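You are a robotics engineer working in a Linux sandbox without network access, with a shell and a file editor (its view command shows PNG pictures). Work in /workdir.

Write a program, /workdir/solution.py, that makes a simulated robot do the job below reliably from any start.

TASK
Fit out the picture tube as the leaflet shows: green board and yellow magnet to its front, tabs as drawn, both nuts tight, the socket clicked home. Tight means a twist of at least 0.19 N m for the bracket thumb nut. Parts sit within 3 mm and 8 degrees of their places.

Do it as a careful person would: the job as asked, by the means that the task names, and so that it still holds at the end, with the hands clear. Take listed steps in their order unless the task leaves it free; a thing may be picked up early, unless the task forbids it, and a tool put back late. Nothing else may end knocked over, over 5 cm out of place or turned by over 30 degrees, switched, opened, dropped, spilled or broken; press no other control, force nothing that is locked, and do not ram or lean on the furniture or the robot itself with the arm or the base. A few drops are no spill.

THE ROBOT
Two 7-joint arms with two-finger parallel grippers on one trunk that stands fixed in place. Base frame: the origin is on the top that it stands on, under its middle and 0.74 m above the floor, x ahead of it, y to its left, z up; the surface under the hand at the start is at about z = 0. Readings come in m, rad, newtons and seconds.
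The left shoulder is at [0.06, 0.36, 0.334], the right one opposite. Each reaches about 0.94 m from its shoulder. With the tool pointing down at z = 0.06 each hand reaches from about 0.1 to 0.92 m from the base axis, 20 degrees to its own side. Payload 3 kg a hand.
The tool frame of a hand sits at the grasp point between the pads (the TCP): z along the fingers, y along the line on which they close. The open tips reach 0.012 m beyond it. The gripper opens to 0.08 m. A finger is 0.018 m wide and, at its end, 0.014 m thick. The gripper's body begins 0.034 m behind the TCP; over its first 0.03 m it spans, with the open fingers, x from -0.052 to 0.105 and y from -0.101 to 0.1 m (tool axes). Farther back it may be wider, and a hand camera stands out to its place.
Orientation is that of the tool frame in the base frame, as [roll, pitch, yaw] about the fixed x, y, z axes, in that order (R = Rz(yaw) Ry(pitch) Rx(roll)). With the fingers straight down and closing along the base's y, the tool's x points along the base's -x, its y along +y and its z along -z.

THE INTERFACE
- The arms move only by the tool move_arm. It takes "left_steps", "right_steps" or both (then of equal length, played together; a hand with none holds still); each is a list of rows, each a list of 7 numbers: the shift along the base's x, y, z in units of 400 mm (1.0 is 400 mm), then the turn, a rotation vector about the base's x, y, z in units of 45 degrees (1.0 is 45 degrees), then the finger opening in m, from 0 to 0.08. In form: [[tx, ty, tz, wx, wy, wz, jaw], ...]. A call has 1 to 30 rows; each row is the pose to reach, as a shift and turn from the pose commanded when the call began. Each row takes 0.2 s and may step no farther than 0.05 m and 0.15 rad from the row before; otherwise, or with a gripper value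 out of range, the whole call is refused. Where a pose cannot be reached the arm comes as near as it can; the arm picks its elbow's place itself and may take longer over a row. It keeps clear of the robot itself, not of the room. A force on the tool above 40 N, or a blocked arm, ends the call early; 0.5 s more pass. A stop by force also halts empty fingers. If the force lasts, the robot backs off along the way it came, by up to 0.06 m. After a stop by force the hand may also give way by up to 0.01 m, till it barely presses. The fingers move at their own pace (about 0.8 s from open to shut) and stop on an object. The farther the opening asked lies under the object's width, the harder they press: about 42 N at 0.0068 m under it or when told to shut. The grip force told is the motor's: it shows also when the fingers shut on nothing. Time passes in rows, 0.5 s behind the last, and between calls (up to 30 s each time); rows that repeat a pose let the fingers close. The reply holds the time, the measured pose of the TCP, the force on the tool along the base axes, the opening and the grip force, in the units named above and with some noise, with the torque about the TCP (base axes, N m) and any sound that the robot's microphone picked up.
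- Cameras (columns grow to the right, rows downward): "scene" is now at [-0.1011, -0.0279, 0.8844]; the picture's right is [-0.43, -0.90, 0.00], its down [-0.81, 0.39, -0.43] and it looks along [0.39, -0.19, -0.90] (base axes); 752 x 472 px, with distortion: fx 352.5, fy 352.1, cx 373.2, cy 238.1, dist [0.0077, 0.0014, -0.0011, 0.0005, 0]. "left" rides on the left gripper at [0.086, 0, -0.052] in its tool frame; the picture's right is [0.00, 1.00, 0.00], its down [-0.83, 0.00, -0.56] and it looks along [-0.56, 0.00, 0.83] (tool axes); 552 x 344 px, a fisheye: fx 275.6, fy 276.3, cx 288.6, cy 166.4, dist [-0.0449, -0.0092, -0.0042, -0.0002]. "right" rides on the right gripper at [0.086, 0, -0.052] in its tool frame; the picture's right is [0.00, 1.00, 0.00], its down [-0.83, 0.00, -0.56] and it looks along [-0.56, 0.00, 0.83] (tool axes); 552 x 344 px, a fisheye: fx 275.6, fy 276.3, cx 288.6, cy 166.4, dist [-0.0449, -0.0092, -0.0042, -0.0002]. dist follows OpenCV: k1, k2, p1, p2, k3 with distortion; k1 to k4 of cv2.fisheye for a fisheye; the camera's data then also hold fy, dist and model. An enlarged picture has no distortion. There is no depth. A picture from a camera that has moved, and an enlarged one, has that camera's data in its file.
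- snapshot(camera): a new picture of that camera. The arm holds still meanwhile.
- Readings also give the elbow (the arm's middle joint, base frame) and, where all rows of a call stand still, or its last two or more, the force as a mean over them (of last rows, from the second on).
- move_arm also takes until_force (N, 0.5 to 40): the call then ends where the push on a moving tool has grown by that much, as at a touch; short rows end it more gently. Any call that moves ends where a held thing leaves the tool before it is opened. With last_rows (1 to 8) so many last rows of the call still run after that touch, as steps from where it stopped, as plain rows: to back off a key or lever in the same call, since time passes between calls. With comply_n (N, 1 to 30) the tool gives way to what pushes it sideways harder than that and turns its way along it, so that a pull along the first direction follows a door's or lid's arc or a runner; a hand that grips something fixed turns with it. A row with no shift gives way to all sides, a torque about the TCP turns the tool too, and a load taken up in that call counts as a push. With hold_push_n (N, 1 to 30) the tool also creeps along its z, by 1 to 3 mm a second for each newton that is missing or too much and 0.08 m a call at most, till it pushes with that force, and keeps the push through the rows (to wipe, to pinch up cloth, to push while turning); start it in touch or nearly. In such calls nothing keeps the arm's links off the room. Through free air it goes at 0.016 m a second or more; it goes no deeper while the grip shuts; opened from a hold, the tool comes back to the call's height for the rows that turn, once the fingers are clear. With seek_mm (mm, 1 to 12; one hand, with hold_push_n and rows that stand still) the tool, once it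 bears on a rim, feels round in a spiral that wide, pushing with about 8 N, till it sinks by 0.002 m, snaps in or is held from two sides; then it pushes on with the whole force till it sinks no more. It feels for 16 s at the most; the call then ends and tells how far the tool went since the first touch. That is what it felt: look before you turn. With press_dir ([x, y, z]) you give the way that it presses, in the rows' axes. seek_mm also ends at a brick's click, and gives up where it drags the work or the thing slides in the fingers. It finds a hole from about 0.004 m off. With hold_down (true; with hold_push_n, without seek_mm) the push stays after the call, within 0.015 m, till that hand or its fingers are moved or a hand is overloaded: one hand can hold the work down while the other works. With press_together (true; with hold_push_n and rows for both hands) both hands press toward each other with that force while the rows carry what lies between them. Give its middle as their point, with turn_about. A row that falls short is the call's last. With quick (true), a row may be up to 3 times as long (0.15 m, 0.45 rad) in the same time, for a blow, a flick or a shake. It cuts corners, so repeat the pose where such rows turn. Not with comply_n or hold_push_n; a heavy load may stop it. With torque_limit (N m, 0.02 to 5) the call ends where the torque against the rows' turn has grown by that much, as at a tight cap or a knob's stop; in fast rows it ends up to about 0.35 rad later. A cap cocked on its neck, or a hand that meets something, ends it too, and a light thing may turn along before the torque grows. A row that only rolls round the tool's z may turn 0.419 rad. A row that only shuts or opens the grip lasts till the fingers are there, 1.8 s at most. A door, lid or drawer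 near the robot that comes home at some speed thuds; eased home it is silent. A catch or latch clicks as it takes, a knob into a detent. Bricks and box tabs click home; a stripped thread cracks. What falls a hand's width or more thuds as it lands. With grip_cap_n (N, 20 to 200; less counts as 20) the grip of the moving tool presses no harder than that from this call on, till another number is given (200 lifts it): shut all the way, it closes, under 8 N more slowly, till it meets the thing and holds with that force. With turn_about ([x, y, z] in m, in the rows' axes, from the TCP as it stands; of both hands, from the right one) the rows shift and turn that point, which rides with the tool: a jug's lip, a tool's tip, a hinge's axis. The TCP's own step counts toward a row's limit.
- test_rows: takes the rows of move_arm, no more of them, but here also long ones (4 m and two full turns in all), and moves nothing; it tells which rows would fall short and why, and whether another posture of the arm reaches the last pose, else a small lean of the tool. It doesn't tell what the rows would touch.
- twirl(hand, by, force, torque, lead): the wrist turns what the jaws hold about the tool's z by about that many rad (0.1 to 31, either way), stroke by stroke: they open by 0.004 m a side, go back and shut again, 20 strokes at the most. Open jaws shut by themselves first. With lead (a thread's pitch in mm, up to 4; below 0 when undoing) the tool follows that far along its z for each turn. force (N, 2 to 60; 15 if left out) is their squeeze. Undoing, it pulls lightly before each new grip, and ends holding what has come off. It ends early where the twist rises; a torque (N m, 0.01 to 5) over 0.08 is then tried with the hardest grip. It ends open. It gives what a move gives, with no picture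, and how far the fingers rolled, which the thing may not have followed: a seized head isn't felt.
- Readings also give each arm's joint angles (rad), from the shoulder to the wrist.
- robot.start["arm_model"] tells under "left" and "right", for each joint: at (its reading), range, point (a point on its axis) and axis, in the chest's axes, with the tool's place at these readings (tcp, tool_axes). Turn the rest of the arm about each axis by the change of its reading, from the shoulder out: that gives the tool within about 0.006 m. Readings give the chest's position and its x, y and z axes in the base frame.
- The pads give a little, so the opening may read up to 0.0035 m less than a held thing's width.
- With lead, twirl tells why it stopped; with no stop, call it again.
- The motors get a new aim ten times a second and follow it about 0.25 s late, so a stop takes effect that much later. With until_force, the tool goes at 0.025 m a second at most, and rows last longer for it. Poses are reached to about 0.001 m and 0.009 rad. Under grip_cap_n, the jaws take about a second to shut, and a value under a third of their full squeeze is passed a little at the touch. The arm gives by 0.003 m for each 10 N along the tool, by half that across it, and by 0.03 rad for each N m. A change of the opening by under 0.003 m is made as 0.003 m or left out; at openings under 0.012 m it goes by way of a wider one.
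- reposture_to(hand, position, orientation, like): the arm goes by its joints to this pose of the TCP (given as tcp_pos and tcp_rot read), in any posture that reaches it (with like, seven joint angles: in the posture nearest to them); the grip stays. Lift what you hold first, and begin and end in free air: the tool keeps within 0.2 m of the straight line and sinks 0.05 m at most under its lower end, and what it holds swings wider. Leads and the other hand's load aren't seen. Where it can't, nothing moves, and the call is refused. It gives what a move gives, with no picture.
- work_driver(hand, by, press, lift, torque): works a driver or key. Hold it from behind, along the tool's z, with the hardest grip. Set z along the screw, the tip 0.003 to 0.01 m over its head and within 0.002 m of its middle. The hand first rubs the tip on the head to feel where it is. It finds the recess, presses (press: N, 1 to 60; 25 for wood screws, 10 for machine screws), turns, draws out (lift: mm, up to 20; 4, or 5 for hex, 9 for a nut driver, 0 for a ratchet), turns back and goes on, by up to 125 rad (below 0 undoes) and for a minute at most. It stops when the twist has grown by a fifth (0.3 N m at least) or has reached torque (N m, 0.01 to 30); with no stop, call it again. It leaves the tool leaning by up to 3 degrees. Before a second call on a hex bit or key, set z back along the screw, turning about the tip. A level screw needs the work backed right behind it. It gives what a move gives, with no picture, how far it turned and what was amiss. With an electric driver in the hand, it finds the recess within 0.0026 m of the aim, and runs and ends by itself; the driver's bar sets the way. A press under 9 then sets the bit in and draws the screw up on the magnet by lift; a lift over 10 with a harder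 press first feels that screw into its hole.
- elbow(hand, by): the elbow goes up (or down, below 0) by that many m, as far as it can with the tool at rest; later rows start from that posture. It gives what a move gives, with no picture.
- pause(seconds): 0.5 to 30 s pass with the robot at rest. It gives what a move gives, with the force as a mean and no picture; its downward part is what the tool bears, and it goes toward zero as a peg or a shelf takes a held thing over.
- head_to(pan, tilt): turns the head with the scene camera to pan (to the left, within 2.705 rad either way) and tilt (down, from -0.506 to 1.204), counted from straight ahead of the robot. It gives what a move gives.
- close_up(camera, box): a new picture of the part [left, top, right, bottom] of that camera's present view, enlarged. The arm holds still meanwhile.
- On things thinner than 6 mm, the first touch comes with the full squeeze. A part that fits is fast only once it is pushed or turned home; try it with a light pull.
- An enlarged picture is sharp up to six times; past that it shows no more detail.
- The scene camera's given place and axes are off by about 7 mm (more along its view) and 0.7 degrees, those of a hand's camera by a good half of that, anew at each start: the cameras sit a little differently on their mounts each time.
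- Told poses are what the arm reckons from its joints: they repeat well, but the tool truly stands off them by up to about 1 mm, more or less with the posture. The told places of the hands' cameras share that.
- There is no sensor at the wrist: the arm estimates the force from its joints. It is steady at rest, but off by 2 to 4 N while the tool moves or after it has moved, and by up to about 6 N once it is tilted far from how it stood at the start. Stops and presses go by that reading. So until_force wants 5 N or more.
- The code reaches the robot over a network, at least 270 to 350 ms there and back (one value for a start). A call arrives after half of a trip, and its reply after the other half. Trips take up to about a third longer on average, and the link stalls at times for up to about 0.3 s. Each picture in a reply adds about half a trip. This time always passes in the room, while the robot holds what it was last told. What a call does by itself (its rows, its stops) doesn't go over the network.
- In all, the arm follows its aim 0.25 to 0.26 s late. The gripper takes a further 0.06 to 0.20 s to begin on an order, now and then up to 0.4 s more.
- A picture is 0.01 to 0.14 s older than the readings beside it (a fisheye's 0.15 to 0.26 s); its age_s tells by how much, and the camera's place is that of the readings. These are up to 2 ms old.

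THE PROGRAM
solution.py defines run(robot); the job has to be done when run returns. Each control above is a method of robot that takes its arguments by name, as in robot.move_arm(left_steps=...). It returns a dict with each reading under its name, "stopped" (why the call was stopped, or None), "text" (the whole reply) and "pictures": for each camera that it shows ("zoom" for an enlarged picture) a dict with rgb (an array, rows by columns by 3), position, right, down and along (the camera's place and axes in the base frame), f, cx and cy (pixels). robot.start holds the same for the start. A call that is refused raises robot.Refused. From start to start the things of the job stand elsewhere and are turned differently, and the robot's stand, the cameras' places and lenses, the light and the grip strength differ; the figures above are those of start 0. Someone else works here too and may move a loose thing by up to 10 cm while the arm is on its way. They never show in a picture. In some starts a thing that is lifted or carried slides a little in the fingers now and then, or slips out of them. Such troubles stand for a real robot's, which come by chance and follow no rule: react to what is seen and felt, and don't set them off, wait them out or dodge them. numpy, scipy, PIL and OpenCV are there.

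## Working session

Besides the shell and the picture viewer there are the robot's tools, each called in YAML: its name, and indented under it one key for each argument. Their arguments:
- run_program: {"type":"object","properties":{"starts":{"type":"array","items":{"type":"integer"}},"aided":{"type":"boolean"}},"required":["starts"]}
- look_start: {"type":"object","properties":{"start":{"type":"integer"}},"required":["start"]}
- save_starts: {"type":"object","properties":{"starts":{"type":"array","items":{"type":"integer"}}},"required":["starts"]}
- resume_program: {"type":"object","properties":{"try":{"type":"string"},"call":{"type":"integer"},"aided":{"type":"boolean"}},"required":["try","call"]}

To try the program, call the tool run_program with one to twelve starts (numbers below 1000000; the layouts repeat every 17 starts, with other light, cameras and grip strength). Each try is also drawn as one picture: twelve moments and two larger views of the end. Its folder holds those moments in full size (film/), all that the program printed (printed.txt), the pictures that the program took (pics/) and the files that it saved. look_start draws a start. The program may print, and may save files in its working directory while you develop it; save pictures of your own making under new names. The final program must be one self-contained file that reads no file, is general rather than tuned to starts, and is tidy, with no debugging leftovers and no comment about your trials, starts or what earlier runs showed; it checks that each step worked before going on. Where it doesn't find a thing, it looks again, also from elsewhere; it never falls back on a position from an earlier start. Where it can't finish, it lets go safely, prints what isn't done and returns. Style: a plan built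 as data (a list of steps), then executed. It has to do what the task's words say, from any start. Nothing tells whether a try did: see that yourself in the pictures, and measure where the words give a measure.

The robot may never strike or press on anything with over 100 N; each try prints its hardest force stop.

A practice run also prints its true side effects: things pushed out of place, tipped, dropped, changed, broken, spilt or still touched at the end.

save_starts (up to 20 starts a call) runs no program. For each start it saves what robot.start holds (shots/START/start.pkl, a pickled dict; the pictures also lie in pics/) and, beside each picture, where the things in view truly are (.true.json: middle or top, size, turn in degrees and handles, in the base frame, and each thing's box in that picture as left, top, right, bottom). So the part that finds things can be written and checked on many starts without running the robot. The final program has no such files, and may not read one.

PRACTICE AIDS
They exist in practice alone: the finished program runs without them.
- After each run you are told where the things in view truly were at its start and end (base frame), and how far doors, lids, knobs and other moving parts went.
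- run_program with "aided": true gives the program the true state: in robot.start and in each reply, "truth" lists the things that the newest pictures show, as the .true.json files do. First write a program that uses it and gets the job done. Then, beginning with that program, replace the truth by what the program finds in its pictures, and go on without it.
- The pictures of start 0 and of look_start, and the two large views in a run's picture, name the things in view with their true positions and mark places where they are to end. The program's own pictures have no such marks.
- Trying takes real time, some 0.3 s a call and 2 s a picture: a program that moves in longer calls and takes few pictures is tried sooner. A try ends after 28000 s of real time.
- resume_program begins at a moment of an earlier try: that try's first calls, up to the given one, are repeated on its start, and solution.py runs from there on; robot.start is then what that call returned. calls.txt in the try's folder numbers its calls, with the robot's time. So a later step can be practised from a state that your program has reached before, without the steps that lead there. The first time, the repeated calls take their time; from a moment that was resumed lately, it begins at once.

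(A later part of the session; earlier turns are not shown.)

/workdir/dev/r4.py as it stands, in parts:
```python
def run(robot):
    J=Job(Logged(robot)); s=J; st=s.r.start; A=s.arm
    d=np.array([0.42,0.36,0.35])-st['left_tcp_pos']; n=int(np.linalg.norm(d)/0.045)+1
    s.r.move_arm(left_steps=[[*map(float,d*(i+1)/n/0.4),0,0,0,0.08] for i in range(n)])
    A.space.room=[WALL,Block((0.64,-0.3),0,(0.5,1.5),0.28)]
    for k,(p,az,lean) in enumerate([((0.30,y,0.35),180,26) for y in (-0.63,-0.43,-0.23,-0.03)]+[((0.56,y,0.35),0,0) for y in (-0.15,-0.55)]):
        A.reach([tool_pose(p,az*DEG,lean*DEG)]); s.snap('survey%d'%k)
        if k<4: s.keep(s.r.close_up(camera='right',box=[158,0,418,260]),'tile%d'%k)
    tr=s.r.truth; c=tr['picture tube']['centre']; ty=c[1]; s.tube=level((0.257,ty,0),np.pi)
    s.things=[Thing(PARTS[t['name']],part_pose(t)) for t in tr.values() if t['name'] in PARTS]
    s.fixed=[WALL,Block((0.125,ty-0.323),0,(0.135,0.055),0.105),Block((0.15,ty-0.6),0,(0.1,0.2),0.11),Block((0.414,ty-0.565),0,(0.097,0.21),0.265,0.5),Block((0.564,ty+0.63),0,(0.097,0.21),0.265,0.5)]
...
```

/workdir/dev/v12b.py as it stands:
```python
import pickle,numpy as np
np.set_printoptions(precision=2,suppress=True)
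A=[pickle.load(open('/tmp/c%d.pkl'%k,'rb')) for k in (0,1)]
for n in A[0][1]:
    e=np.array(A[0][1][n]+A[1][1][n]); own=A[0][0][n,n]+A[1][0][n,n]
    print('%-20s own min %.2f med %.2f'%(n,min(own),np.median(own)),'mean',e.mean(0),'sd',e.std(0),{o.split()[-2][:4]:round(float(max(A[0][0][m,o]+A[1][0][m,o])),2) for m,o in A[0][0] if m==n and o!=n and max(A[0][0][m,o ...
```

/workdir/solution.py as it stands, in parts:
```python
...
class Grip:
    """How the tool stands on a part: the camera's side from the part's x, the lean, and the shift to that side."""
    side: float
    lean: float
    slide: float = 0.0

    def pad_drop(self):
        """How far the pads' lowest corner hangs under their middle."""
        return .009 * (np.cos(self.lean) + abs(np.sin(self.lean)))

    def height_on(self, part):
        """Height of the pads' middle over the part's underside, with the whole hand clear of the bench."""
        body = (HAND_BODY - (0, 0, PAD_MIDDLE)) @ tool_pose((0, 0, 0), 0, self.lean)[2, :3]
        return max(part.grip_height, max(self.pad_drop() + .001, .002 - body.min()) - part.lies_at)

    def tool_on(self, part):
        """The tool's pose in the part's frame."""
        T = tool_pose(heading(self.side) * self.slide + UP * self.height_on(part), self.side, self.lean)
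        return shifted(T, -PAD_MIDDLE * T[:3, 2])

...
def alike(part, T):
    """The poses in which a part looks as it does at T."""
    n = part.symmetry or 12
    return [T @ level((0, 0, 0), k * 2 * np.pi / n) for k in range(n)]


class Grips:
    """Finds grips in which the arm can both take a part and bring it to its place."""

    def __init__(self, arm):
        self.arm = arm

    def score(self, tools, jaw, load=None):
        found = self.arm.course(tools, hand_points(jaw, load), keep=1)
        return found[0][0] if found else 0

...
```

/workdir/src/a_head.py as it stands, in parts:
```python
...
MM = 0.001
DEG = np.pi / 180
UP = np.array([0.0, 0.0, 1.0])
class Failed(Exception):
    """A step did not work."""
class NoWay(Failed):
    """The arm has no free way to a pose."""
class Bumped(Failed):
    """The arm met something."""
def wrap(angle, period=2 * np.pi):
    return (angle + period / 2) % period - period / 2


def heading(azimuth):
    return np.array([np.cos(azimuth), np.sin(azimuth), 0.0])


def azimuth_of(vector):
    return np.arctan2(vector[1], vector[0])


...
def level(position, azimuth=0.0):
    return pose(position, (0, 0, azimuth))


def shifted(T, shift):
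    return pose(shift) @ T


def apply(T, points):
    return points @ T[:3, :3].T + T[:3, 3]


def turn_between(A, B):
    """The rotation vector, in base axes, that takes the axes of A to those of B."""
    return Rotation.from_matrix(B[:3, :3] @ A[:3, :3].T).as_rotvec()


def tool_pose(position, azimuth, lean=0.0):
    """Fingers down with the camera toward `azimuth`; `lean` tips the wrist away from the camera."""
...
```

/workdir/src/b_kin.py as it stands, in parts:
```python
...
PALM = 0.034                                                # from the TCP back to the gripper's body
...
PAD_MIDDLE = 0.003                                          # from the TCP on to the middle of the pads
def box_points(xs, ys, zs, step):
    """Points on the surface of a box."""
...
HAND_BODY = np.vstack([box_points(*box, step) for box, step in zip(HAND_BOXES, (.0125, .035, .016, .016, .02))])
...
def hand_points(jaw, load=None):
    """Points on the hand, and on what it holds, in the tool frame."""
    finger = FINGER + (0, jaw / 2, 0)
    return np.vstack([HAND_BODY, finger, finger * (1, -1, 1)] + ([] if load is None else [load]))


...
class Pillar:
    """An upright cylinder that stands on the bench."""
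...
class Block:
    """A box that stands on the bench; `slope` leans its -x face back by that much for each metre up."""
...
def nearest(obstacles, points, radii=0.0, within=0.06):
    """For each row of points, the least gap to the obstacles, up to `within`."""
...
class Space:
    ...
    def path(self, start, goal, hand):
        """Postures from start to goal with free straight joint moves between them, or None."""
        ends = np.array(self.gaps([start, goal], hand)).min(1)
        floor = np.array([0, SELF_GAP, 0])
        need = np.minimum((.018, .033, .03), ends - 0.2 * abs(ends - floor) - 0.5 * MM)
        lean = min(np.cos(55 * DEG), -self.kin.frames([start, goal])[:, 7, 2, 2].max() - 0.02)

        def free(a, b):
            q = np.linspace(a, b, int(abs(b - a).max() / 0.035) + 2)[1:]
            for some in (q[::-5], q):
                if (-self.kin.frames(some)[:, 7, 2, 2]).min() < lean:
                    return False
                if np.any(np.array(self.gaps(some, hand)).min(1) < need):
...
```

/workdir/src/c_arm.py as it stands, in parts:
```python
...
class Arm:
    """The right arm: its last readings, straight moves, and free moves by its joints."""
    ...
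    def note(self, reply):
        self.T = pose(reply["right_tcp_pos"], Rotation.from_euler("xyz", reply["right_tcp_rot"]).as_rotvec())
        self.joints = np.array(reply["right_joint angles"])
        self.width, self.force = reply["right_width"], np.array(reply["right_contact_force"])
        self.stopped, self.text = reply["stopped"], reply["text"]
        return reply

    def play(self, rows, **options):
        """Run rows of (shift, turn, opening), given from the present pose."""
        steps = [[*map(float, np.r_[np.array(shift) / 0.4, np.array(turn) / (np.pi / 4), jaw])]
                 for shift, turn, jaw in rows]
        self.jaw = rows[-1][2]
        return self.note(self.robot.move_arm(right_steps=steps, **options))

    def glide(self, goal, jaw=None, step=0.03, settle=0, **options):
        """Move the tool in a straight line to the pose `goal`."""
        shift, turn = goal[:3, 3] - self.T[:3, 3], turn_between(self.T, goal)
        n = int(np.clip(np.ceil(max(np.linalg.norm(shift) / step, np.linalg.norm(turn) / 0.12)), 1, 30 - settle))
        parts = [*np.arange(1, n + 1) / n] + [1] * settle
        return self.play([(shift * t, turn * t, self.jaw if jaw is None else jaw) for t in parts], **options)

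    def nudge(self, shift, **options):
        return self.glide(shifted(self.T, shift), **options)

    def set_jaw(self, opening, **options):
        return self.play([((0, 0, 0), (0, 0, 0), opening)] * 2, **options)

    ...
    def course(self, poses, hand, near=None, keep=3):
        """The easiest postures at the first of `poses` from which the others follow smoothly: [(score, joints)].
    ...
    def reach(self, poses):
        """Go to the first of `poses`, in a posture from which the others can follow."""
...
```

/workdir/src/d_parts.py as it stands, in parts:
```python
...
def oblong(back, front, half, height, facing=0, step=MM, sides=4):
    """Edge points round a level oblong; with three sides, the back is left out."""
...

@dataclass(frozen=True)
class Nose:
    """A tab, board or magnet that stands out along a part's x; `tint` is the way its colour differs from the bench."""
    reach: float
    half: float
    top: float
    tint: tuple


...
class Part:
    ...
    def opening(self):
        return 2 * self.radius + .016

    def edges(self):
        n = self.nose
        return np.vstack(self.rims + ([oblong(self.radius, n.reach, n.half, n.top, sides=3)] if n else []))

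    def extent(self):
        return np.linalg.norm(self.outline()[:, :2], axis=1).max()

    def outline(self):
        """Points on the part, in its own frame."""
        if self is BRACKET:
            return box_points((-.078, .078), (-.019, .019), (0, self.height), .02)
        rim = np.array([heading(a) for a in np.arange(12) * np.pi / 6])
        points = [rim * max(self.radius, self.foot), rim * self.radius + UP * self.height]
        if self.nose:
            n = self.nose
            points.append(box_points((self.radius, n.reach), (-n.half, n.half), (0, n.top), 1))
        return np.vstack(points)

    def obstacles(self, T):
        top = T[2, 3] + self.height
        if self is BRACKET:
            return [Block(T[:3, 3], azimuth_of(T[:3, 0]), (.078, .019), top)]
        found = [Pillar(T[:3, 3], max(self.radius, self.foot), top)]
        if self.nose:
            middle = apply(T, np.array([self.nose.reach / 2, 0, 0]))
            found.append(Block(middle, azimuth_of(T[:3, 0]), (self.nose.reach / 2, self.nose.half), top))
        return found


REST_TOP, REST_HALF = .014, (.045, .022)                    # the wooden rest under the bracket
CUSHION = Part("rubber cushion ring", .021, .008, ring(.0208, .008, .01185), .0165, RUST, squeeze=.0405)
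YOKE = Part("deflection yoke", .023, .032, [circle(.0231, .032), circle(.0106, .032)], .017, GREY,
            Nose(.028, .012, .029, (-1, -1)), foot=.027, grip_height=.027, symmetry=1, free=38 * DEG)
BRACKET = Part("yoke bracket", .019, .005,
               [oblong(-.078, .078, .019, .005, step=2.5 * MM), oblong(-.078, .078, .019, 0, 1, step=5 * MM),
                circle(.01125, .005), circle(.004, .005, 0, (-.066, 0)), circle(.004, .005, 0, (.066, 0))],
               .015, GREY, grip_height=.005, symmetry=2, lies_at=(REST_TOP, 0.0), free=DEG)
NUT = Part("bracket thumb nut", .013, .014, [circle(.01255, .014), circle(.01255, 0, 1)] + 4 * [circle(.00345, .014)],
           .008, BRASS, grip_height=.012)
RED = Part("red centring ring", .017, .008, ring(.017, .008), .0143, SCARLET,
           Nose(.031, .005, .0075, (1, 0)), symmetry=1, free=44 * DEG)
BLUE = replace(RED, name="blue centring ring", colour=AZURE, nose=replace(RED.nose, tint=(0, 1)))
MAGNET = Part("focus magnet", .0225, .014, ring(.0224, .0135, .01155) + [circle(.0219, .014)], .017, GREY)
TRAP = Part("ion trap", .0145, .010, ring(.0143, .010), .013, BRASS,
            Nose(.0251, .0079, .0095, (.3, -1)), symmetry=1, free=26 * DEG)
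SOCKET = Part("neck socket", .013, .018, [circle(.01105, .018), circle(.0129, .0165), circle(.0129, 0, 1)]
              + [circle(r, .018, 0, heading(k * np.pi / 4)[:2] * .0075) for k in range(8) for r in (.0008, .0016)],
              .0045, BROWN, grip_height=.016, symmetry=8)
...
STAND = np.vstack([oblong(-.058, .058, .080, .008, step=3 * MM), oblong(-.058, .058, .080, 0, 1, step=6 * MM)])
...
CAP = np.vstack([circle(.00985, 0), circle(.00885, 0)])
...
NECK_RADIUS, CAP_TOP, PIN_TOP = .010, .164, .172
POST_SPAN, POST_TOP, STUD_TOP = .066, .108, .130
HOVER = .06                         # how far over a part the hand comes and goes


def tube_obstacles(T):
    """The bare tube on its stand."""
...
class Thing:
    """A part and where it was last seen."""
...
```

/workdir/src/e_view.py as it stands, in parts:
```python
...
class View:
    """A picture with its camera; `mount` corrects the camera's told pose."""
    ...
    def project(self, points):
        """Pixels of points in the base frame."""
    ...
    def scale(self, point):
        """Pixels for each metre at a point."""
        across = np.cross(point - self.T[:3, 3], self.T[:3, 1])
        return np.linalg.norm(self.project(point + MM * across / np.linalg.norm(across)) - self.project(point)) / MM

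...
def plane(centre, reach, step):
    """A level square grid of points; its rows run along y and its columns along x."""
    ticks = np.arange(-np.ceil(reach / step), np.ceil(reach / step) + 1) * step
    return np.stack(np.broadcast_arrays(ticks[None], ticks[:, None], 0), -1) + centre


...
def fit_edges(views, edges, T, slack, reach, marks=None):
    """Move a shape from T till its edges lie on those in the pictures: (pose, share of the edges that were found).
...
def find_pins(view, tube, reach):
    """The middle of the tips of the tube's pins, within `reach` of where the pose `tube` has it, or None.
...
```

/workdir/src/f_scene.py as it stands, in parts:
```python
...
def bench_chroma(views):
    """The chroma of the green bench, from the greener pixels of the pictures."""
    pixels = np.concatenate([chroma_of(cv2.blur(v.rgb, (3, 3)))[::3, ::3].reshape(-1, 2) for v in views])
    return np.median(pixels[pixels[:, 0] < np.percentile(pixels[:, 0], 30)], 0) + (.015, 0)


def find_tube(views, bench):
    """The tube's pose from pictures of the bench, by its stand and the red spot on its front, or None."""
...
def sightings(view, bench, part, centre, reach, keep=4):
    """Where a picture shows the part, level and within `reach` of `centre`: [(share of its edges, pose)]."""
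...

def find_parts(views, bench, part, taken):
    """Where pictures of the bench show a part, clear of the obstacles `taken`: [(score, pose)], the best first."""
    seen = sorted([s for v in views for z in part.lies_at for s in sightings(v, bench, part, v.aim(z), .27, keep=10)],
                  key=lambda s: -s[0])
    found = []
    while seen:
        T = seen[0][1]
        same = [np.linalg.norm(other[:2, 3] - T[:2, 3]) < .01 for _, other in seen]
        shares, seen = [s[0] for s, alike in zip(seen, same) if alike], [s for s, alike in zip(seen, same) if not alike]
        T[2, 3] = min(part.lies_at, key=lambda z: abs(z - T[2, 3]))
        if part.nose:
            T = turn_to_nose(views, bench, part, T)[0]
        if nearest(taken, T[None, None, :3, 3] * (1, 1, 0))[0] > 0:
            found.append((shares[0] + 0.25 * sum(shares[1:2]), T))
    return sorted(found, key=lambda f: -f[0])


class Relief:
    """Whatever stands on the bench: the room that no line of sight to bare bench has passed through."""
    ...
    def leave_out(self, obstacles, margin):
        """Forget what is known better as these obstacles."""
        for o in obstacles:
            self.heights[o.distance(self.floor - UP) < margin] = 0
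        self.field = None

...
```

```bash
cd /workdir; cat > src/g_plan.py <<'EOF'

# ---------------------------------------------------------------- choosing grips

CARRY = .180                        # height of a held part's underside while it is moved over the tube


@dataclass(frozen=True)
class Seat:
    """Where a part belongs, in the tube's frame."""
    part: Part
    height: float
    turn: float = 0.0
    post: int = 0                   # on the neck (0), or on the post to the left (1) or right (-1) of the tube's x
    gates: tuple = (.168,)          # heights of the underside just before it has to pass over something

    def pose(self, tube):
        return tube @ level((0, self.post * POST_SPAN, self.height), self.turn)


@dataclass(frozen=True)
class Grip:
    """How the tool stands on a part: the camera's side from the part's x, the lean, and the shift to that side."""
    side: float
    lean: float
    slide: float = 0.0
    floor: float = 0.0              # how high over the bench the part lies

    def pad_drop(self):
        """How far the pads' lowest corner hangs under their middle."""
        return .009 * (np.cos(self.lean) + abs(np.sin(self.lean)))

    def height_on(self, part):
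        """Height of the pads' middle over the part's underside, with the whole hand clear of the bench."""
        body = (HAND_BODY - (0, 0, PAD_MIDDLE)) @ tool_pose((0, 0, 0), 0, self.lean)[2, :3]
        return max(part.grip_height, max(self.pad_drop() + .001, .002 - body.min()) - self.floor)

    def tool_on(self, part):
        """The tool's pose in the part's frame."""
        T = tool_pose(heading(self.side) * self.slide + UP * self.height_on(part), self.side, self.lean)
        return shifted(T, -PAD_MIDDLE * T[:3, 2])

    def suits(self, part):
        """Whether the pads get enough of the part, and keep off its nose."""
        overlap = part.height - self.height_on(part) + self.pad_drop()
        return overlap > min(.0045, 0.7 * part.height) and abs(wrap(self.side, np.pi)) <= part.free


def at_height(T, z):
    return shifted(T, UP * (z - T[2, 3]))


def lowest(seat, tool):
    """How low the hand can bring a part's underside before the gripper's body nears the tube's pins."""
    if seat.part in (BRACKET, NUT):
        return seat.height
    palm = apply(tool, np.array([0, 0, -PALM]))
    over = palm[2] + (np.hypot(*palm[:2]) - .006) * np.tan(np.arccos(-tool[2, 2]))
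    return max(seat.height, PIN_TOP + .004 - over)


def beside(part, goal, tool, tube):
    """The pose of a held part at which the camera sees both it and the tube's pins."""
    T = pose((*tube[:2, 3], CARRY)) @ pose(-goal[:3, 3]) @ goal
    toward = heading(azimuth_of((goal @ tool)[:3, 1 if part is BRACKET else 0]))
    room = .03 if part is BRACKET else .016
    return shifted(T, -toward * ((part.outline() @ goal[:3, :3].T @ toward).max() + room))


def alike(part, T):
    """The poses in which a part looks as it does at T."""
    n = part.symmetry or 18
    return [T @ level((0, 0, 0), k * 2 * np.pi / n) for k in range(n)]


def turned_like(part, T, other):
    """T, turned to lie as near to the azimuth of `other` as the part's symmetry allows."""
    turn = azimuth_of(other[:3, 0]) - azimuth_of(T[:3, 0])
    return pose(T[:3, 3], UP * (turn - (wrap(turn, 2 * np.pi / part.symmetry) if part.symmetry else 0))) @ pose(-T[:3, 3]) @ T


@dataclass
class Choice:
    """A way to move a part: taken at the pose `start` with `grip`, it is brought to the pose `goal`."""
    score: float = 0.0
    grip: Grip = None
    start: np.ndarray = None
    goal: np.ndarray = None


class Grips:
    """Finds grips in which the arm can both take a part and bring it to its place."""

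    def __init__(self, arm):
        self.arm = arm

    def score(self, tools, jaw):
        found = self.arm.course(tools, hand_points(jaw), keep=1)
        return found[0][0] if found else 0

    def at_bench(self, part, T, tool):
        return self.score([shifted(T @ tool, UP * HOVER * t) for t in (1, .5, 0)], part.opening())

    @staticmethod
    def way_in(seat, goal, tool, tube):
        """The tool's poses from beside the neck down to the seat."""
        heights = np.linspace(CARRY, lowest(seat, tool) + .006, 3)
        return [T @ tool for T in [beside(seat.part, goal, tool, tube)] + [at_height(goal, z) for z in heights]]

    def for_tube(self, seat, tube, floor):
        """The grips that can fit a part, the best first."""
        part, goal = seat.part, seat.pose(tube)
        if part is BRACKET:
            options = [(T, Grip(0, lean * DEG, slide, floor)) for T in alike(part, goal) for lean in (35, 40, 45)
                       for slide in (-.05, -.06)]
        else:
            toward, options = azimuth_of(self.arm.kin.shoulder - goal[:3, 3]), []
            for azimuth in toward + np.arange(-90, 91, 15) * DEG:
                T = turned_like(part, goal, level((0, 0, 0), azimuth))
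                side = round(wrap(azimuth - azimuth_of(T[:3, 0])), 4)
                options += [(T, Grip(side, lean * DEG)) for lean in ((25, 35, 45) if part is NUT else (35, 40, 45))]
        fits = [Choice(self.score(self.way_in(seat, T, grip.tool_on(part), tube), 2 * part.radius + .008), grip, goal=T)
                for T, grip in options if grip.suits(part)]
        return sorted([fit for fit in fits if fit.score > 0], key=lambda fit: -fit.score)

    def direct(self, part, T, fits):
        """The best of `fits` in which the part can be taken from T."""
        best, tried = Choice(), set()
        for fit in fits:
            if fit.score > best.score and fit.grip not in tried:
                tried.add(fit.grip)
                for start in alike(part, T):
                    ease = self.at_bench(part, start, fit.grip.tool_on(part))
                    score = min(fit.score, ease) + 0.01 * ease
                    if score > best.score:
                        best = replace(fit, score=score, start=start)
        return best

    def by_way_of(self, part, T, fits, spots):
        """The best way to move a part to one of `spots`, turned so that it can be fitted from there."""
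        grips = [Grip(side * DEG, lean * DEG) for lean in (-20, 0, 20, 35, 45, 55) for side in range(0, 360, 15)]
        takes = [Choice(self.at_bench(part, T, grip.tool_on(part)) * (1 - 0.2 * abs(grip.lean - 20 * DEG)), grip, T)
                 for grip in grips if grip.suits(part)]
        takes = sorted([take for take in takes if take.score > 0], key=lambda take: -take.score)[:8]
        best = Choice()
        for spot in spots:
            for turn in np.arange(12) * 30 * DEG:
                laid, onward = level(spot, turn), None
                for take in takes:
                    if take.score > best.score:
                        score = min(take.score, self.at_bench(part, laid, take.grip.tool_on(part)))
                        if score > best.score:
                            onward = onward or self.direct(part, laid, fits[:6])
                            if min(score, onward.score) > best.score:
                                best = replace(take, score=min(score, onward.score), goal=laid)
                if not takes or best.score > 0.9 * min(takes[0].score, fits[0].score):
                    return best
        return best
EOF
cat > src/h_eye.py <<'EOF'

# ---------------------------------------------------------------- the hand's camera

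class Eye:
    """The right hand's camera."""

    def __init__(self, arm):
        self.arm, self.mount = arm, np.eye(4)
        self.lens = View(arm.robot.start["pictures"]["right"])
        self.on_tool = np.linalg.inv(arm.T) @ self.lens.told

    def whole(self):
        return View(self.arm.robot.snapshot(camera="right")["pictures"]["right"], self.mount)

    def cut(self, box):
        reply = self.arm.robot.close_up(camera="right", box=[float(side) for side in box])
        return View(reply["pictures"]["zoom"], self.mount)

    def zoom(self, points, margin):
        """An enlarged picture of some points, with a margin round them."""
        self.lens.T = self.arm.T @ self.on_tool @ self.mount
        pixels, size = self.lens.project(points), np.array(self.lens.rgb.shape[1::-1])
        half = np.clip(np.ptp(pixels, axis=0).max() / 2 + margin * self.lens.scale(points.mean(0)), 40, size[1] / 2 - 1)
        middle = np.clip((pixels.min(0) + pixels.max(0)) / 2, half + .5, size - half - .5)
        return self.cut([*middle - half, *middle + half])

    def tool_to_see(self, point, azimuth, lean, distance):
        """The tool's pose at which the camera looks at a point from a distance."""
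        T = tool_pose((0, 0, 0), azimuth, lean)
        return shifted(T, point - apply(T @ self.on_tool, UP * distance))
EOF
cat > src/i_job.py <<'EOF'

# ---------------------------------------------------------------- the job

WALL = Block((1.24, -.3), 0, (.5, 1.5), 1.5)
UNSEEN = Block((.64, -.3), 0, (.5, 1.5), Relief.CEILING)    # where things may stand, before the bench is known
LEFT_REST = np.array([.40, .38, .40])
SURVEY_HEIGHT = .35
LOOKOUTS = [(.30, -.70, 38), (.36, -.58, 15), (.30, -.45, 38), (.36, -.33, 15), (.30, -.20, 38), (.36, -.08, 15),
            (.30, .05, 38)]                                 # x, y and lean, with the camera toward the robot
LOOKOUTS_BEHIND = [(.56, -.10), (.56, -.35), (.56, -.60)]   # with the camera away from it, looking back
TILE = (158, 0, 418, 260)                                   # the part of the picture that the fingers leave free
SEEN, SURE = 0.47, 0.55                                     # the share of edges that tells a part: close, from afar
KIT = .48                                                   # the tube's own parts lie within this distance of it
STROKE, TURNING_HEIGHT, TURNING_JAW = 1.56, .132, .034
TIGHT = 0.25                                                # N m; the task asks for 0.19
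GIVE = 0.1 * MM                                             # how far the hand yields for each newton sideways


class Job:
    """What is known of the bench, and the things that the robot can do on it."""

    def __init__(self, robot):
        self.robot, self.arm = robot, Arm(robot)
        self.eye, self.grips = Eye(self.arm), Grips(self.arm)
        self.bench = self.tube = self.relief = None
        self.tiles, self.wholes, self.rounds = [], [], 0    # the last pictures of the bench
        self.things, self.rests, self.strangers = None, [], []
        self.fitted = []                                    # the seats that have their part
        self.held = self.tool = None                        # the part in the hand, and the tool's pose in its frame

    # ------------------------------------------------------------ getting to know the bench

    def clear_left_hand(self):
        """Lift both hands over everything on the bench, and take the left one out of the way."""
        start = np.array(self.robot.start["left_tcp_pos"])
        way = [start, np.maximum(start, (-1, -1, LEFT_REST[2])), LEFT_REST]
        rows = [p for a, b in zip(way, way[1:]) for p in np.linspace(a, b, int(np.linalg.norm(b - a) / .045) + 2)[1:]]
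        reply = self.robot.move_arm(left_steps=[[*map(float, (p - start) / 0.4), 0, 0, 0, 0.08] for p in rows])
        if np.linalg.norm(reply["left_tcp_pos"] - LEFT_REST) > .05:
            raise Failed("the left hand didn't get there")
        if self.arm.T[2, 3] < SURVEY_HEIGHT - .02:
            self.arm.glide(at_height(self.arm.T, SURVEY_HEIGHT))

    def furnish(self, without=None):
        """Tell the arm what stands in the room."""
        room = [WALL, UNSEEN]
        if self.relief:
            room = [WALL, self.relief, *self.rests, *tube_obstacles(self.tube)]
            room += [o for s in self.fitted if s is not without for o in s.part.obstacles(s.pose(self.tube))]
            room += [o for t in self.things or [] if t is not without for o in t.part.obstacles(t.T)]
        self.arm.space.room = room

    def look_round(self):
        """Take pictures of the whole bench from above, each time from somewhat other places."""
        aside, turn = [(0, 0), (.05, 12), (-.05, -12)][self.rounds % 3]
        self.rounds, self.tiles, self.wholes = self.rounds + 1, [], []
        self.furnish()
        if self.arm.jaw < .08:
            self.arm.set_jaw(.08)
        poses = [tool_pose((x, y + aside, SURVEY_HEIGHT), (180 + turn) * DEG, lean * DEG) for x, y, lean in LOOKOUTS]
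        poses += [tool_pose((x, y + aside, SURVEY_HEIGHT), 0) for x, y in LOOKOUTS_BEHIND]
        for k, T in enumerate(poses):
            try:
                self.arm.reach([T])
            except NoWay:
                continue
            self.wholes.append(self.eye.whole())
            if k < len(LOOKOUTS):
                self.tiles.append(self.eye.cut(TILE))
        if not self.tiles:
            raise NoWay("the arm can't look at the bench")
        self.bench = bench_chroma(self.tiles)

    def map_bench(self):
        """Work out what stands on the bench, besides the robot, the tube and its parts."""
        self.relief = Relief(self.wholes + self.tiles, self.bench)
        foot = self.arm.kin.shoulder[:2]
        self.relief.leave_out([Pillar(foot - (x, 0), .095, 0) for x in (.005, .04, .08)] + [Pillar((0, 0), .05, 0)], .012)
        self.relief.leave_out([*tube_obstacles(self.tube), *self.rests], .015)
        self.relief.leave_out([o for t in self.things or [] for o in t.part.obstacles(t.T)], .015)
        self.furnish()

    def locate_tube(self):
        self.look_round()
        self.tube = find_tube(self.tiles, self.bench)
        if self.tube is None:
            raise Failed("the tube wasn't seen")
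        self.map_bench()

    def calibrate(self):
        """Find how the camera sits on the hand, from pictures of the tube from three sides."""
        cap, views = apply(self.tube, UP * CAP_TOP), []
        toward = azimuth_of(self.arm.kin.shoulder - cap) + self.arm.space.random.uniform(-5, 5) * DEG
        self.eye.mount = np.eye(4)
        for side, lean, distance in [(-60, 35, .15), (0, 45, .12), (60, 35, .15)]:
            self.arm.reach([self.eye.tool_to_see(cap, toward + side * DEG, lean * DEG, distance)])
            views.append(self.eye.zoom(np.vstack([apply(self.tube, STAND[:, 0]), cap]), .02))
        slack = (.01, .01, 0, 0, 0, .05) + 3 * (.004,) + 3 * (.006,)
        T, _ = fit_edges(views, STAND, self.tube, slack, .008)
        pins = [find_pins(view, T, .005) for view in views]
        if any(p is None for p in pins):
            raise Failed("the tube's pins weren't seen")
        marks = [(UP * PIN_TOP, view.project(p)) for view, p in zip(views, pins)]
        for view in views:
            view.T = view.told
        T, share = fit_edges(views, STAND, T, slack, .008, marks)
        if share < 0.4:
            raise Failed("the pictures of the tube don't agree")
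        self.tube, self.eye.mount = T, np.linalg.inv(views[0].told) @ views[0].T
        for view in self.tiles + self.wholes:
            view.T = view.told @ self.eye.mount

    def take_stock(self):
        """Find the parts that are still to be fitted, in the last pictures of the bench or else in new ones."""
        if not self.tiles:
            self.look_round()
        wanted = [seat.part for seat in SEATS if seat not in self.fitted]
        taken, self.things = tube_obstacles(self.tube)[:1], []
        found = [(score, part, T) for part in dict.fromkeys(wanted) for score, T in find_parts(self.tiles, self.bench, part)]
        for score, part, T in sorted(found, key=lambda f: -f[0]):
            place = T[:3, 3] * (1, 1, 0)
            others = taken + [o for p, o in self.strangers if p is part]
            if (part in wanted and score > SURE and np.linalg.norm(place - self.tube[:3, 3]) < KIT
                    and nearest(others, place[None, None])[0] > 0):
                wanted.remove(part)
                self.things.append(Thing(part, T))
                taken += part.obstacles(T)
                if T[2, 3] > 0 and not self.rests:
                    self.rests = [Block(place, azimuth_of(T[:3, 0]), REST_HALF, REST_TOP)]
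        self.map_bench()
        self.tiles = []
        return wanted

    def locate_parts(self):
        missing = self.take_stock()
        if missing and self.rounds < 3:
            raise Failed("not seen: " + ", ".join(part.name for part in missing))

    # ------------------------------------------------------------ measuring

    def gauge_tube(self):
        """Measure the tube anew from where the hand is: its turn by the stand, its place by the pins."""
        view = self.eye.zoom(apply(self.tube, STAND[:, 0]), .015)
        T, share = fit_edges([view], STAND, self.tube, (.004, .004, .001, 0, 0, .03), .005)
        T = T if share > 0.15 else self.tube
        pins = find_pins(self.eye.zoom(apply(T, CAP[:, 0] + UP * CAP_TOP), .012), T, .008)
        if pins is None:
            raise Failed("the tube's pins weren't seen")
        self.tube = level(pins * (1, 1, 0), azimuth_of(T[:3, 0]))

    def gauge_hold(self):
        """Measure how the part sits in the hand."""
        part, T = self.held, self.arm.T @ np.linalg.inv(self.tool)
        view, edges = self.eye.zoom(apply(T, part.outline()), .012), part.edges()
        turn = .08 if part.symmetry else 0
        firm, loose = (.002, .002, .001, .005, .005, turn), (.002, .002, .004, .1, .1, turn)
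        best, share = fit_edges([view], edges, T, loose if part is BRACKET else firm, 2 * MM)
        starts = [T, best]
        if share < 0.6:
            across = self.arm.T[:3, 1]
            for drop in (0, .004, .008):
                starts += [turned_like(part, S, T) for _, S in sightings(view, self.bench, part, T[:3, 3] - UP * drop, .012, 2)]
            starts += [pose(self.arm.T[:3, 3], across * tilt * DEG) @ pose(-self.arm.T[:3, 3]) @ T for tilt in (-20, -10, 10, 20)]
        other, more = max([fit_edges([view], edges, S, loose, 2 * MM) for S in starts], key=lambda fit: fit[1])
        if more > share + 0.08:
            best, share = other, more
        if share < 0.4:
            raise Failed(f"the {part.name} doesn't sit in the hand as it should")
        self.tool = np.linalg.inv(best) @ self.arm.T

    def check_hold(self):
        if abs(self.arm.width - 2 * self.held.radius) > .005 or self.arm.squeeze < 2:
            part, self.held, self.arm.load, self.things = self.held, None, None, None
            raise Failed(f"the {part.name} isn't in the hand")

    # ------------------------------------------------------------ moving parts

    def pick(self, thing, choice):
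        """Look at a part from close by, take it and lift it."""
        arm, part, tool = self.arm, thing.part, choice.grip.tool_on(thing.part)
        self.furnish()
        arm.set_jaw(part.opening())
        arm.reach([shifted(choice.start @ tool, UP * HOVER * t) for t in (1, .5)])
        view = self.eye.zoom(apply(thing.T, part.outline()), .016)
        share, T = (sightings(view, self.bench, part, thing.T[:3, 3], .014) or [(0, None)])[0]
        if share < SEEN:
            self.things = None
            if share > 0.25:
                self.strangers.append((part, Pillar(T[:3, 3], .004, 1)))
            raise Failed(f"the {part.name} isn't where it was")
        thing.T = T = turned_like(part, at_height(T, thing.T[2, 3]), choice.start)
        self.furnish(without=thing)
        if np.linalg.norm(turn_between(T, choice.start)) > 15 * DEG or not self.grips.at_bench(part, T, tool):
            raise Failed(f"the {part.name} lies otherwise than it seemed")
        arm.glide(shifted(T @ tool, UP * (part.height + .012)))
        arm.lower(T @ tool, until_force=10)
        if arm.T[2, 3] - (T @ tool)[2, 3] > .003:
            self.things = None
            raise Bumped(f"the hand met something beside the {part.name}")
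        arm.set_jaw(part.squeeze)
        self.held, self.tool = part, np.linalg.inv(T) @ arm.T
        self.things = [t for t in self.things if t is not thing]
        self.check_hold()
        arm.load = apply(np.linalg.inv(self.tool), part.outline())
        arm.nudge(UP * HOVER)
        self.check_hold()

    def release(self):
        self.arm.set_jaw(self.held.opening())
        self.held = self.arm.load = None

    def free_spots(self, count=3):
        """Places on the bench with much room round them, where the arm works easily."""
        grid = plane(np.array([.3, -.3, 0]), .4, .02).reshape(-1, 3)
        radius = np.linalg.norm(grid[:, :2] - self.arm.kin.shoulder[:2], axis=1)
        grid = grid[(radius > .28) & (radius < .5) & (grid[:, 0] > .15)]
        room = nearest(self.arm.space.room, grid[:, None], within=.12) - 0.1 * np.linalg.norm(grid - self.tube[:3, 3], axis=1)
        spots = []
        for spot in grid[np.argsort(-room)]:
            if len(spots) < count and all(np.linalg.norm(spot - other) > .08 for other in spots):
                spots.append(spot)
        return spots

    def lay_down(self, T=None):
        """Set the held part on the bench: at T, or else wherever there is room."""
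        arm, part = self.arm, self.held
        self.furnish()
        if T is None:
            places = [level(spot, turn * DEG) for spot in self.free_spots() for turn in range(0, 360, 30)]
            T = max(places, key=lambda T: self.grips.at_bench(part, T, self.tool))
        arm.reach([shifted(T @ self.tool, UP * HOVER * t) for t in (1, .5)])
        self.check_hold()
        arm.nudge(-UP * HOVER / 2)
        arm.lower(shifted(T @ self.tool, -UP * MM), until_force=8)
        self.release()
        arm.nudge(UP * HOVER)
        if self.things is not None:
            self.things.append(Thing(part, T))

    def fetch(self, seat):
        """Take a part in a grip that can fit it, if need be after moving it to a better place; gives its goal."""
        part = seat.part
        if not any(t.part is part for t in self.things or []) and part in self.take_stock() \
                and not any(t.part is part for t in self.things):
            raise Failed(f"the {part.name} wasn't seen")
        for moved in range(3):
            ways = []
            for thing in [t for t in self.things if t.part is part]:
                self.furnish(without=thing)
                fits = self.grips.for_tube(seat, self.tube, thing.T[2, 3])
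                if not fits:
                    raise NoWay(f"no grip can fit the {part.name}")
                ways.append((self.grips.direct(part, thing.T, fits), thing))
            way, thing = max(ways, key=lambda w: w[0].score)
            if way.score < min(.05, 0.7 * fits[0].score) and part is not BRACKET and not (moved and way.score):
                self.furnish(without=thing)
                detour = self.grips.by_way_of(part, thing.T, fits, [thing.T[:3, 3], *self.free_spots()])
                if detour.score > 1.2 * way.score:
                    self.pick(thing, detour)
                    self.lay_down(detour.goal)
                    continue
            if way.score:
                self.pick(thing, way)
                return way.goal
            break
        raise NoWay(f"the arm can't take the {part.name}")

    # ------------------------------------------------------------ fitting

    def underside(self):
        return (self.arm.T @ np.linalg.inv(self.tool))[2, 3]

    def thread(self, seat, goal, miss):
        """Measure the held part against the tube and lower it to its seat; tells whether it got there."""
        arm, part = self.arm, self.held
        self.gauge_hold()
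        self.gauge_tube()
        goal = shifted(turned_like(part, seat.pose(self.tube), goal), miss[0] * heading(azimuth_of(arm.T[:3, 0])) + miss[1] * arm.T[:3, 1])
        self.furnish()
        if not self.grips.score(self.grips.way_in(seat, goal, self.tool, self.tube), 2 * part.radius + .008):
            raise NoWay(f"the {part.name} can't be fitted as it sits in the hand")
        low = THREAD_START if part is NUT else lowest(seat, self.tool)
        arm.glide(at_height(goal, CARRY + .002) @ self.tool)
        for height in (*seat.gates, low - (0 if low > seat.height and part is not NUT else .004)):
            arm.lower(at_height(goal, height) @ self.tool, until_force=8)
            self.check_hold()
            if arm.stopped:
                break
        return self.underside() < low + .003

    def click_home(self):
        """Press the socket till it clicks, and try it with a light pull."""
        for push in (12, 20, 28):
            self.arm.lower(shifted(self.arm.T, -UP * .016), step=MM, until_force=push)
            self.arm.glide(shifted(self.arm.T, UP * .009), step=MM, until_force=7)
            if self.arm.stopped and self.underside() < SEATS[-1].height + .003:
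                return self.arm.lower(shifted(self.arm.T, -UP * .008), step=MM, until_force=8)
        raise Failed("the socket didn't click home")

    def fit(self, seat):
        """Fetch a part, put it on the tube, and see that it sits as it should."""
        arm, part = self.arm, seat.part
        if seat not in self.fitted:
            goal = self.fetch(seat)
            self.furnish()
            arm.reach(self.grips.way_in(seat, goal, self.tool, self.tube))
            for miss in [(0, 0), (0, 0), (.7, 0), (-.7, 0), (0, .7), (0, -.7)]:
                self.check_hold()
                if self.thread(seat, goal, np.array(miss) * MM):
                    break
                arm.nudge(UP * (CARRY + .002 - self.underside()))
                arm.glide(beside(part, goal, self.tool, self.tube) @ self.tool)
            else:
                raise Failed(f"the {part.name} doesn't go on")
            if part is SOCKET:
                self.click_home()
            rise = CARRY + .01 - self.underside()
            self.release()
            self.fitted.append(seat)
            arm.nudge(UP * rise)
        self.inspect(seat)

    def inspect(self, seat):
        pass

    def tighten(self, seat):
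        """Run a nut down, stroke by stroke, till it stands a twist of TIGHT."""
        arm, centre = self.arm, seat.pose(self.tube)[:3, 3]
        outward = azimuth_of(centre - self.tube[:3, 3])

        def tool(height, turn):
            return tool_pose((*centre[:2], height), outward + turn * STROKE)

        self.furnish(without=seat)
        arm.set_jaw(TURNING_JAW)
        arm.reach([tool(.16, t) for t in (-.5, -.25, 0, .25, .5)] + [tool(TURNING_HEIGHT, t) for t in (.5, .25, 0, -.25, -.5)])
        around = box_points((-.015, .015), (-.015, .015), (0, .025), 1) + centre
        views = [self.eye.zoom(around, .005)]
        arm.glide(tool(.16, .5))
        views.append(self.eye.zoom(around, .005))
        T, share = max([fit_edges(views, NUT.edges(), level((*centre[:2], z)), (.002, .002, .002, 0, 0, 0), 2 * MM)
                        for z in np.linspace(seat.height, THREAD_START, 3)], key=lambda fit: fit[1])
        if share < 0.25:
            raise Failed("the nut isn't seen on its stud")
        centre = T[:3, 3]
        arm.glide(tool(.145, .5))
        arm.lower(tool(TURNING_HEIGHT, .5), until_force=10)
        if arm.stopped:
            raise Bumped("the hand met something beside the nut")
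        self.turn_nut(outward + STROKE / 2)
        arm.glide(tool_pose((*arm.T[:2, 3], CARRY + .01), azimuth_of(arm.T[:3, 0])))

    def turn_nut(self, start):
        """Turn the nut between the open fingers. The hand yields to side forces, as the tube stands loose."""
        arm, still = self.arm, np.zeros(3)
        sweep, stops = (.25, .5, .75, 1, 1), 0

        def side_force(jaw):
            arm.play([(still, still, jaw)] * 3)
            return arm.force * (1, 1, 0)

        def rows(shift, begin, end, jaw):
            return [(shift, -UP * (begin + (end - begin) * t), jaw) for t in sweep]

        free = side_force(TURNING_JAW)
        for _ in range(18):
            pushed = side_force(0) - free
            if abs(arm.width - 2 * NUT.radius) > .004:
                raise Failed("the nut isn't between the fingers")
            arm.play(rows(pushed * GIVE, 0, STROKE, 0) + rows(pushed * GIVE, 0, STROKE, 0)[-1:], torque_limit=TIGHT)
            stops = stops + 1 if arm.stopped and "torque" in arm.stopped else 0
            back = wrap(azimuth_of(arm.T[:3, 0]) - start)
            if stops == 2:
                arm.play(rows(still, 0, min(0.6, back + STROKE), 0))
                arm.set_jaw(TURNING_JAW)
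                return
            shift = (arm.force * (1, 1, 0) - side_force(TURNING_JAW)) * GIVE
            back = wrap(azimuth_of(arm.T[:3, 0]) - start)
            strokes = [(shift, -UP * back, 0), *rows(shift, back, back + STROKE, 0),
                       (shift, -UP * (back + STROKE), TURNING_JAW), *rows(shift, back + STROKE, back, TURNING_JAW)]
            arm.play(rows(shift, 0, back, TURNING_JAW) + (0 if stops else 2) * strokes + strokes[-1:])
            free = arm.force * (1, 1, 0)
        raise Failed("the nut doesn't come tight")

    # ------------------------------------------------------------ after trouble, and at the end

    def back_off(self):
        """Get the hand empty and clear of everything."""
        arm = self.arm
        if self.held and (abs(arm.width - 2 * self.held.radius) > .005 or arm.squeeze < 2):
            self.held = arm.load = self.things = None
        if not self.held and arm.jaw < .03:
            arm.set_jaw(max(TURNING_JAW, arm.width + .01))
        near_tube = self.tube is not None and np.linalg.norm(arm.T[:2, 3] - self.tube[:2, 3]) < .1
        rise = (CARRY + .035 if near_tube else HOVER + .02) - arm.T[2, 3]
        if rise > 0:
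            arm.nudge(UP * rise, until_force=15)
        if self.held:
            self.lay_down()

    def withdraw(self):
        self.furnish()
        self.arm.reach([tool_pose((*self.arm.T[:2, 3], SURVEY_HEIGHT), azimuth_of(self.arm.T[:3, 0]), 30 * DEG)])
EOF
cat > src/y_plan.py <<'EOF'

# ---------------------------------------------------------------- the plan

TAB = 47.5 * DEG                    # from the tube's front to each centring ring's tab, as the leaflet draws them
NUTS = [Seat(NUT, .113, post=post, gates=(STUD_TOP + .004,)) for post in (1, -1)]
SEATS = [Seat(CUSHION, .068), Seat(YOKE, .076), Seat(BRACKET, .108, 90 * DEG, gates=(.168, STUD_TOP + .004)), *NUTS,
         Seat(RED, .113, -TAB), Seat(BLUE, .121, TAB), Seat(MAGNET, .129), Seat(TRAP, .143),
         Seat(SOCKET, .164, gates=(PIN_TOP + .003,))]

PLAN = [("take the left hand out of the way", Job.clear_left_hand),
        ("find the tube", Job.locate_tube),
        ("calibrate the hand's camera", Job.calibrate),
        ("find the parts", Job.locate_parts),
        *[(f"fit the {seat.part.name}", Job.fit, seat) for seat in SEATS[:5]],
        *[("tighten a bracket thumb nut", Job.tighten, seat) for seat in NUTS],
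        *[(f"fit the {seat.part.name}", Job.fit, seat) for seat in SEATS[5:]],
        ("take the hand clear", Job.withdraw)]
ATTEMPTS = 5


def attempt(job, name, action, *arguments):
    """Do one step; after trouble, get clear and try again. Tells whether it worked."""
    for tried in range(ATTEMPTS):
        try:
            if tried:
                job.back_off()
            action(job, *arguments)
            return True
        except (Failed, job.robot.Refused) as trouble:
            print(f"{name}: {trouble}")
    return False


def run(robot):
    job = Job(robot)
    for k, step in enumerate(PLAN):
        if not attempt(job, *step):
            attempt(job, "let go", Job.back_off)
            print("Not done: " + "; ".join(name for name, *_ in PLAN[k:]))
            return
    print("The picture tube is fitted out.")
EOF
python3 - <<'EOF'
s=open('/workdir/src/c_arm.py').read()
s=s.replace('''        self.width, self.force = reply["right_width"], np.array(reply["right_contact_force"])
        self.stopped, self.text = reply["stopped"], reply["text"]
''','''        self.width, self.squeeze = reply["right_width"], reply["right_gripper_force"]
        self.force = np.array(reply.get("right_mean force", reply["right_contact_force"]))
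        self.stopped = reply["stopped"]
''')
s=s.replace('''    def nudge(self''','''    def lower(self, goal, step=.003, **options):
        """Move the tool straight down to the pose `goal`, making good any offset sideways in the first row."""
        shift, turn = goal[:3, 3] - self.T[:3, 3], turn_between(self.T, goal)
        n = int(np.clip(np.ceil(abs(shift[2]) / step), 1, 30))
        return self.play([(shift * (1, 1, t), turn, self.jaw) for t in np.arange(1, n + 1) / n], **options)

    def nudge(self''')
s=s.replace('''    def glide(self, goal, jaw=None, step=0.03, settle=0, **options):''','''    def glide(self, goal, step=0.03, **options):''').replace('''1, 30 - settle))
        parts = [*np.arange(1, n + 1) / n] + [1] * settle
        return self.play([(shift * t, turn * t, self.jaw if jaw is None else jaw) for t in parts], **options)''','''1, 30))
        return self.play([(shift * t, turn * t, self.jaw) for t in np.arange(1, n + 1) / n], **options)''')
open('/workdir/src/c_arm.py','w').write(s)
s=open('/workdir/src/d_parts.py').read()
s=s.replace("POST_SPAN, POST_TOP, STUD_TOP = .066, .108, .130\n","POST_SPAN, POST_TOP, STUD_TOP = .066, .108, .130\nTHREAD_START = .120                 # where the underside of a nut comes to rest before it is turned\n")
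s=s.replace('''        return np.vstack(self.rims + ([oblong(self.radius, n.reach, n.half, n.top, sides=3)] if n else []))
''','''        return np.vstack(self.rims + [oblong(self.radius, n.reach, n.half, z, z < n.top, sides=3)
                                      for z in ((n.top, n.bottom) if n else ())])
''').replace('''    top: float
    tint''','''    bottom: float
    top: float
    tint''').replace("Nose(.028, .012, .029,","Nose(.028, .012, .015, .029,").replace("Nose(.031, .005, .0075","Nose(.031, .005, .0005, .0075").replace("Nose(.0251, .0079, .0095","Nose(.0251, .0079, .0005, .0095")
a=s.index("    def extent"); b=s.index("    def outline"); s=s[:a]+s[b:]
s=s.replace("@dataclass\nclass Thing","@dataclass(eq=False)\nclass Thing")
open('/workdir/src/d_parts.py','w').write(s)
s=open('/workdir/src/f_scene.py').read()
s=s.replace("def find_parts(views, bench, part, taken):","def find_parts(views, bench, part):").replace(", clear of the obstacles `taken`:",":").replace('''        if nearest(taken, T[None, None, :3, 3] * (1, 1, 0))[0] > 0:
            found.append(''','''        found.append(''')
open('/workdir/src/f_scene.py','w').write(s)
s=open('/workdir/src/b_kin.py').read()
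s=s.replace("need = np.minimum((.018, .033, .03)","need = np.minimum((.018, .033, .045)")
open('/workdir/src/b_kin.py','w').write(s)
EOF
export OMP_NUM_THREADS=1; (python3 dev/v12.py 0 > /tmp/a.txt 2>&1 &  python3 dev/v12.py 1 > /tmp/b.txt 2>&1; wait); cat /tmp/a.txt /tmp/b.txt; python3 dev/v12b.py
```

```text
/workdir/runs/029_start17/v050_pre_red-centring-ring.pkl 0.74 [0.487 0.074 0.766 3.455]
/workdir/runs/030_start25/v049_pre_blue-centring-ring.pkl 0.68 [ 0.473 -0.211 -0.496 -2.415]
/workdir/runs/030_start26/v039_pre_bracket-thumb-nut.pkl 0.74 [-1.927  2.442 -0.558 -0.   ]
/workdir/runs/030_start26/v058_pre_blue-centring-ring.pkl 0.71 [ 0.415  1.811  0.597 -3.761]
neck socket          own min 0.60 med 0.75 mean [ 0.11 -0.18  0.32  0.22] sd [0.8  1.02 0.26 0.37] {'thum': 0.32, 'ion': 0.28}
yoke bracket         own min 0.74 med 0.77 mean [ 0.02 -0.3  -0.25  0.06] sd [0.94 0.66 0.18 0.33] {}
bracket thumb nut    own min 0.59 med 0.72 mean [ 0.15  0.08 -0.32  0.  ] sd [0.78 0.95 0.2  0.  ] {'ion': 0.27, 'neck': 0.28}
red centring ring    own min 0.69 med 0.75 mean [ 0.24 -0.24  0.14  0.26] sd [0.81 0.68 0.51 1.05] {}
rubber cushion ring  own min 0.56 med 0.78 mean [ 0.22 -0.27  0.58  0.  ] sd [0.59 0.81 0.76 0.  ] {'cent': 0.42, 'neck': 0.27}
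deflection yoke      own min 0.77 med 0.91 mean [ 0.13 -0.13  0.13  0.07] sd [0.79 0.78 0.26 0.68] {'thum': 0.28, 'focu': 0.23, 'ion': 0.21}
focus magnet         own min 0.61 med 0.73 mean [0.36 0.02 0.13 0.  ] sd [0.71 0.74 0.56 0.  ] {'defl': 0.17, 'thum': 0.37, 'ion': 0.42}
ion trap             own min 0.77 med 0.82 mean [ 0.23 -0.22 -0.15  0.18] sd [0.67 0.73 0.31 0.41] {'thum': 0.3}
blue centring ring   own min 0.68 med 0.72 mean [ 0.4   0.07 -0.02 -0.56] sd [0.73 0.94 0.67 1.31] {}
```

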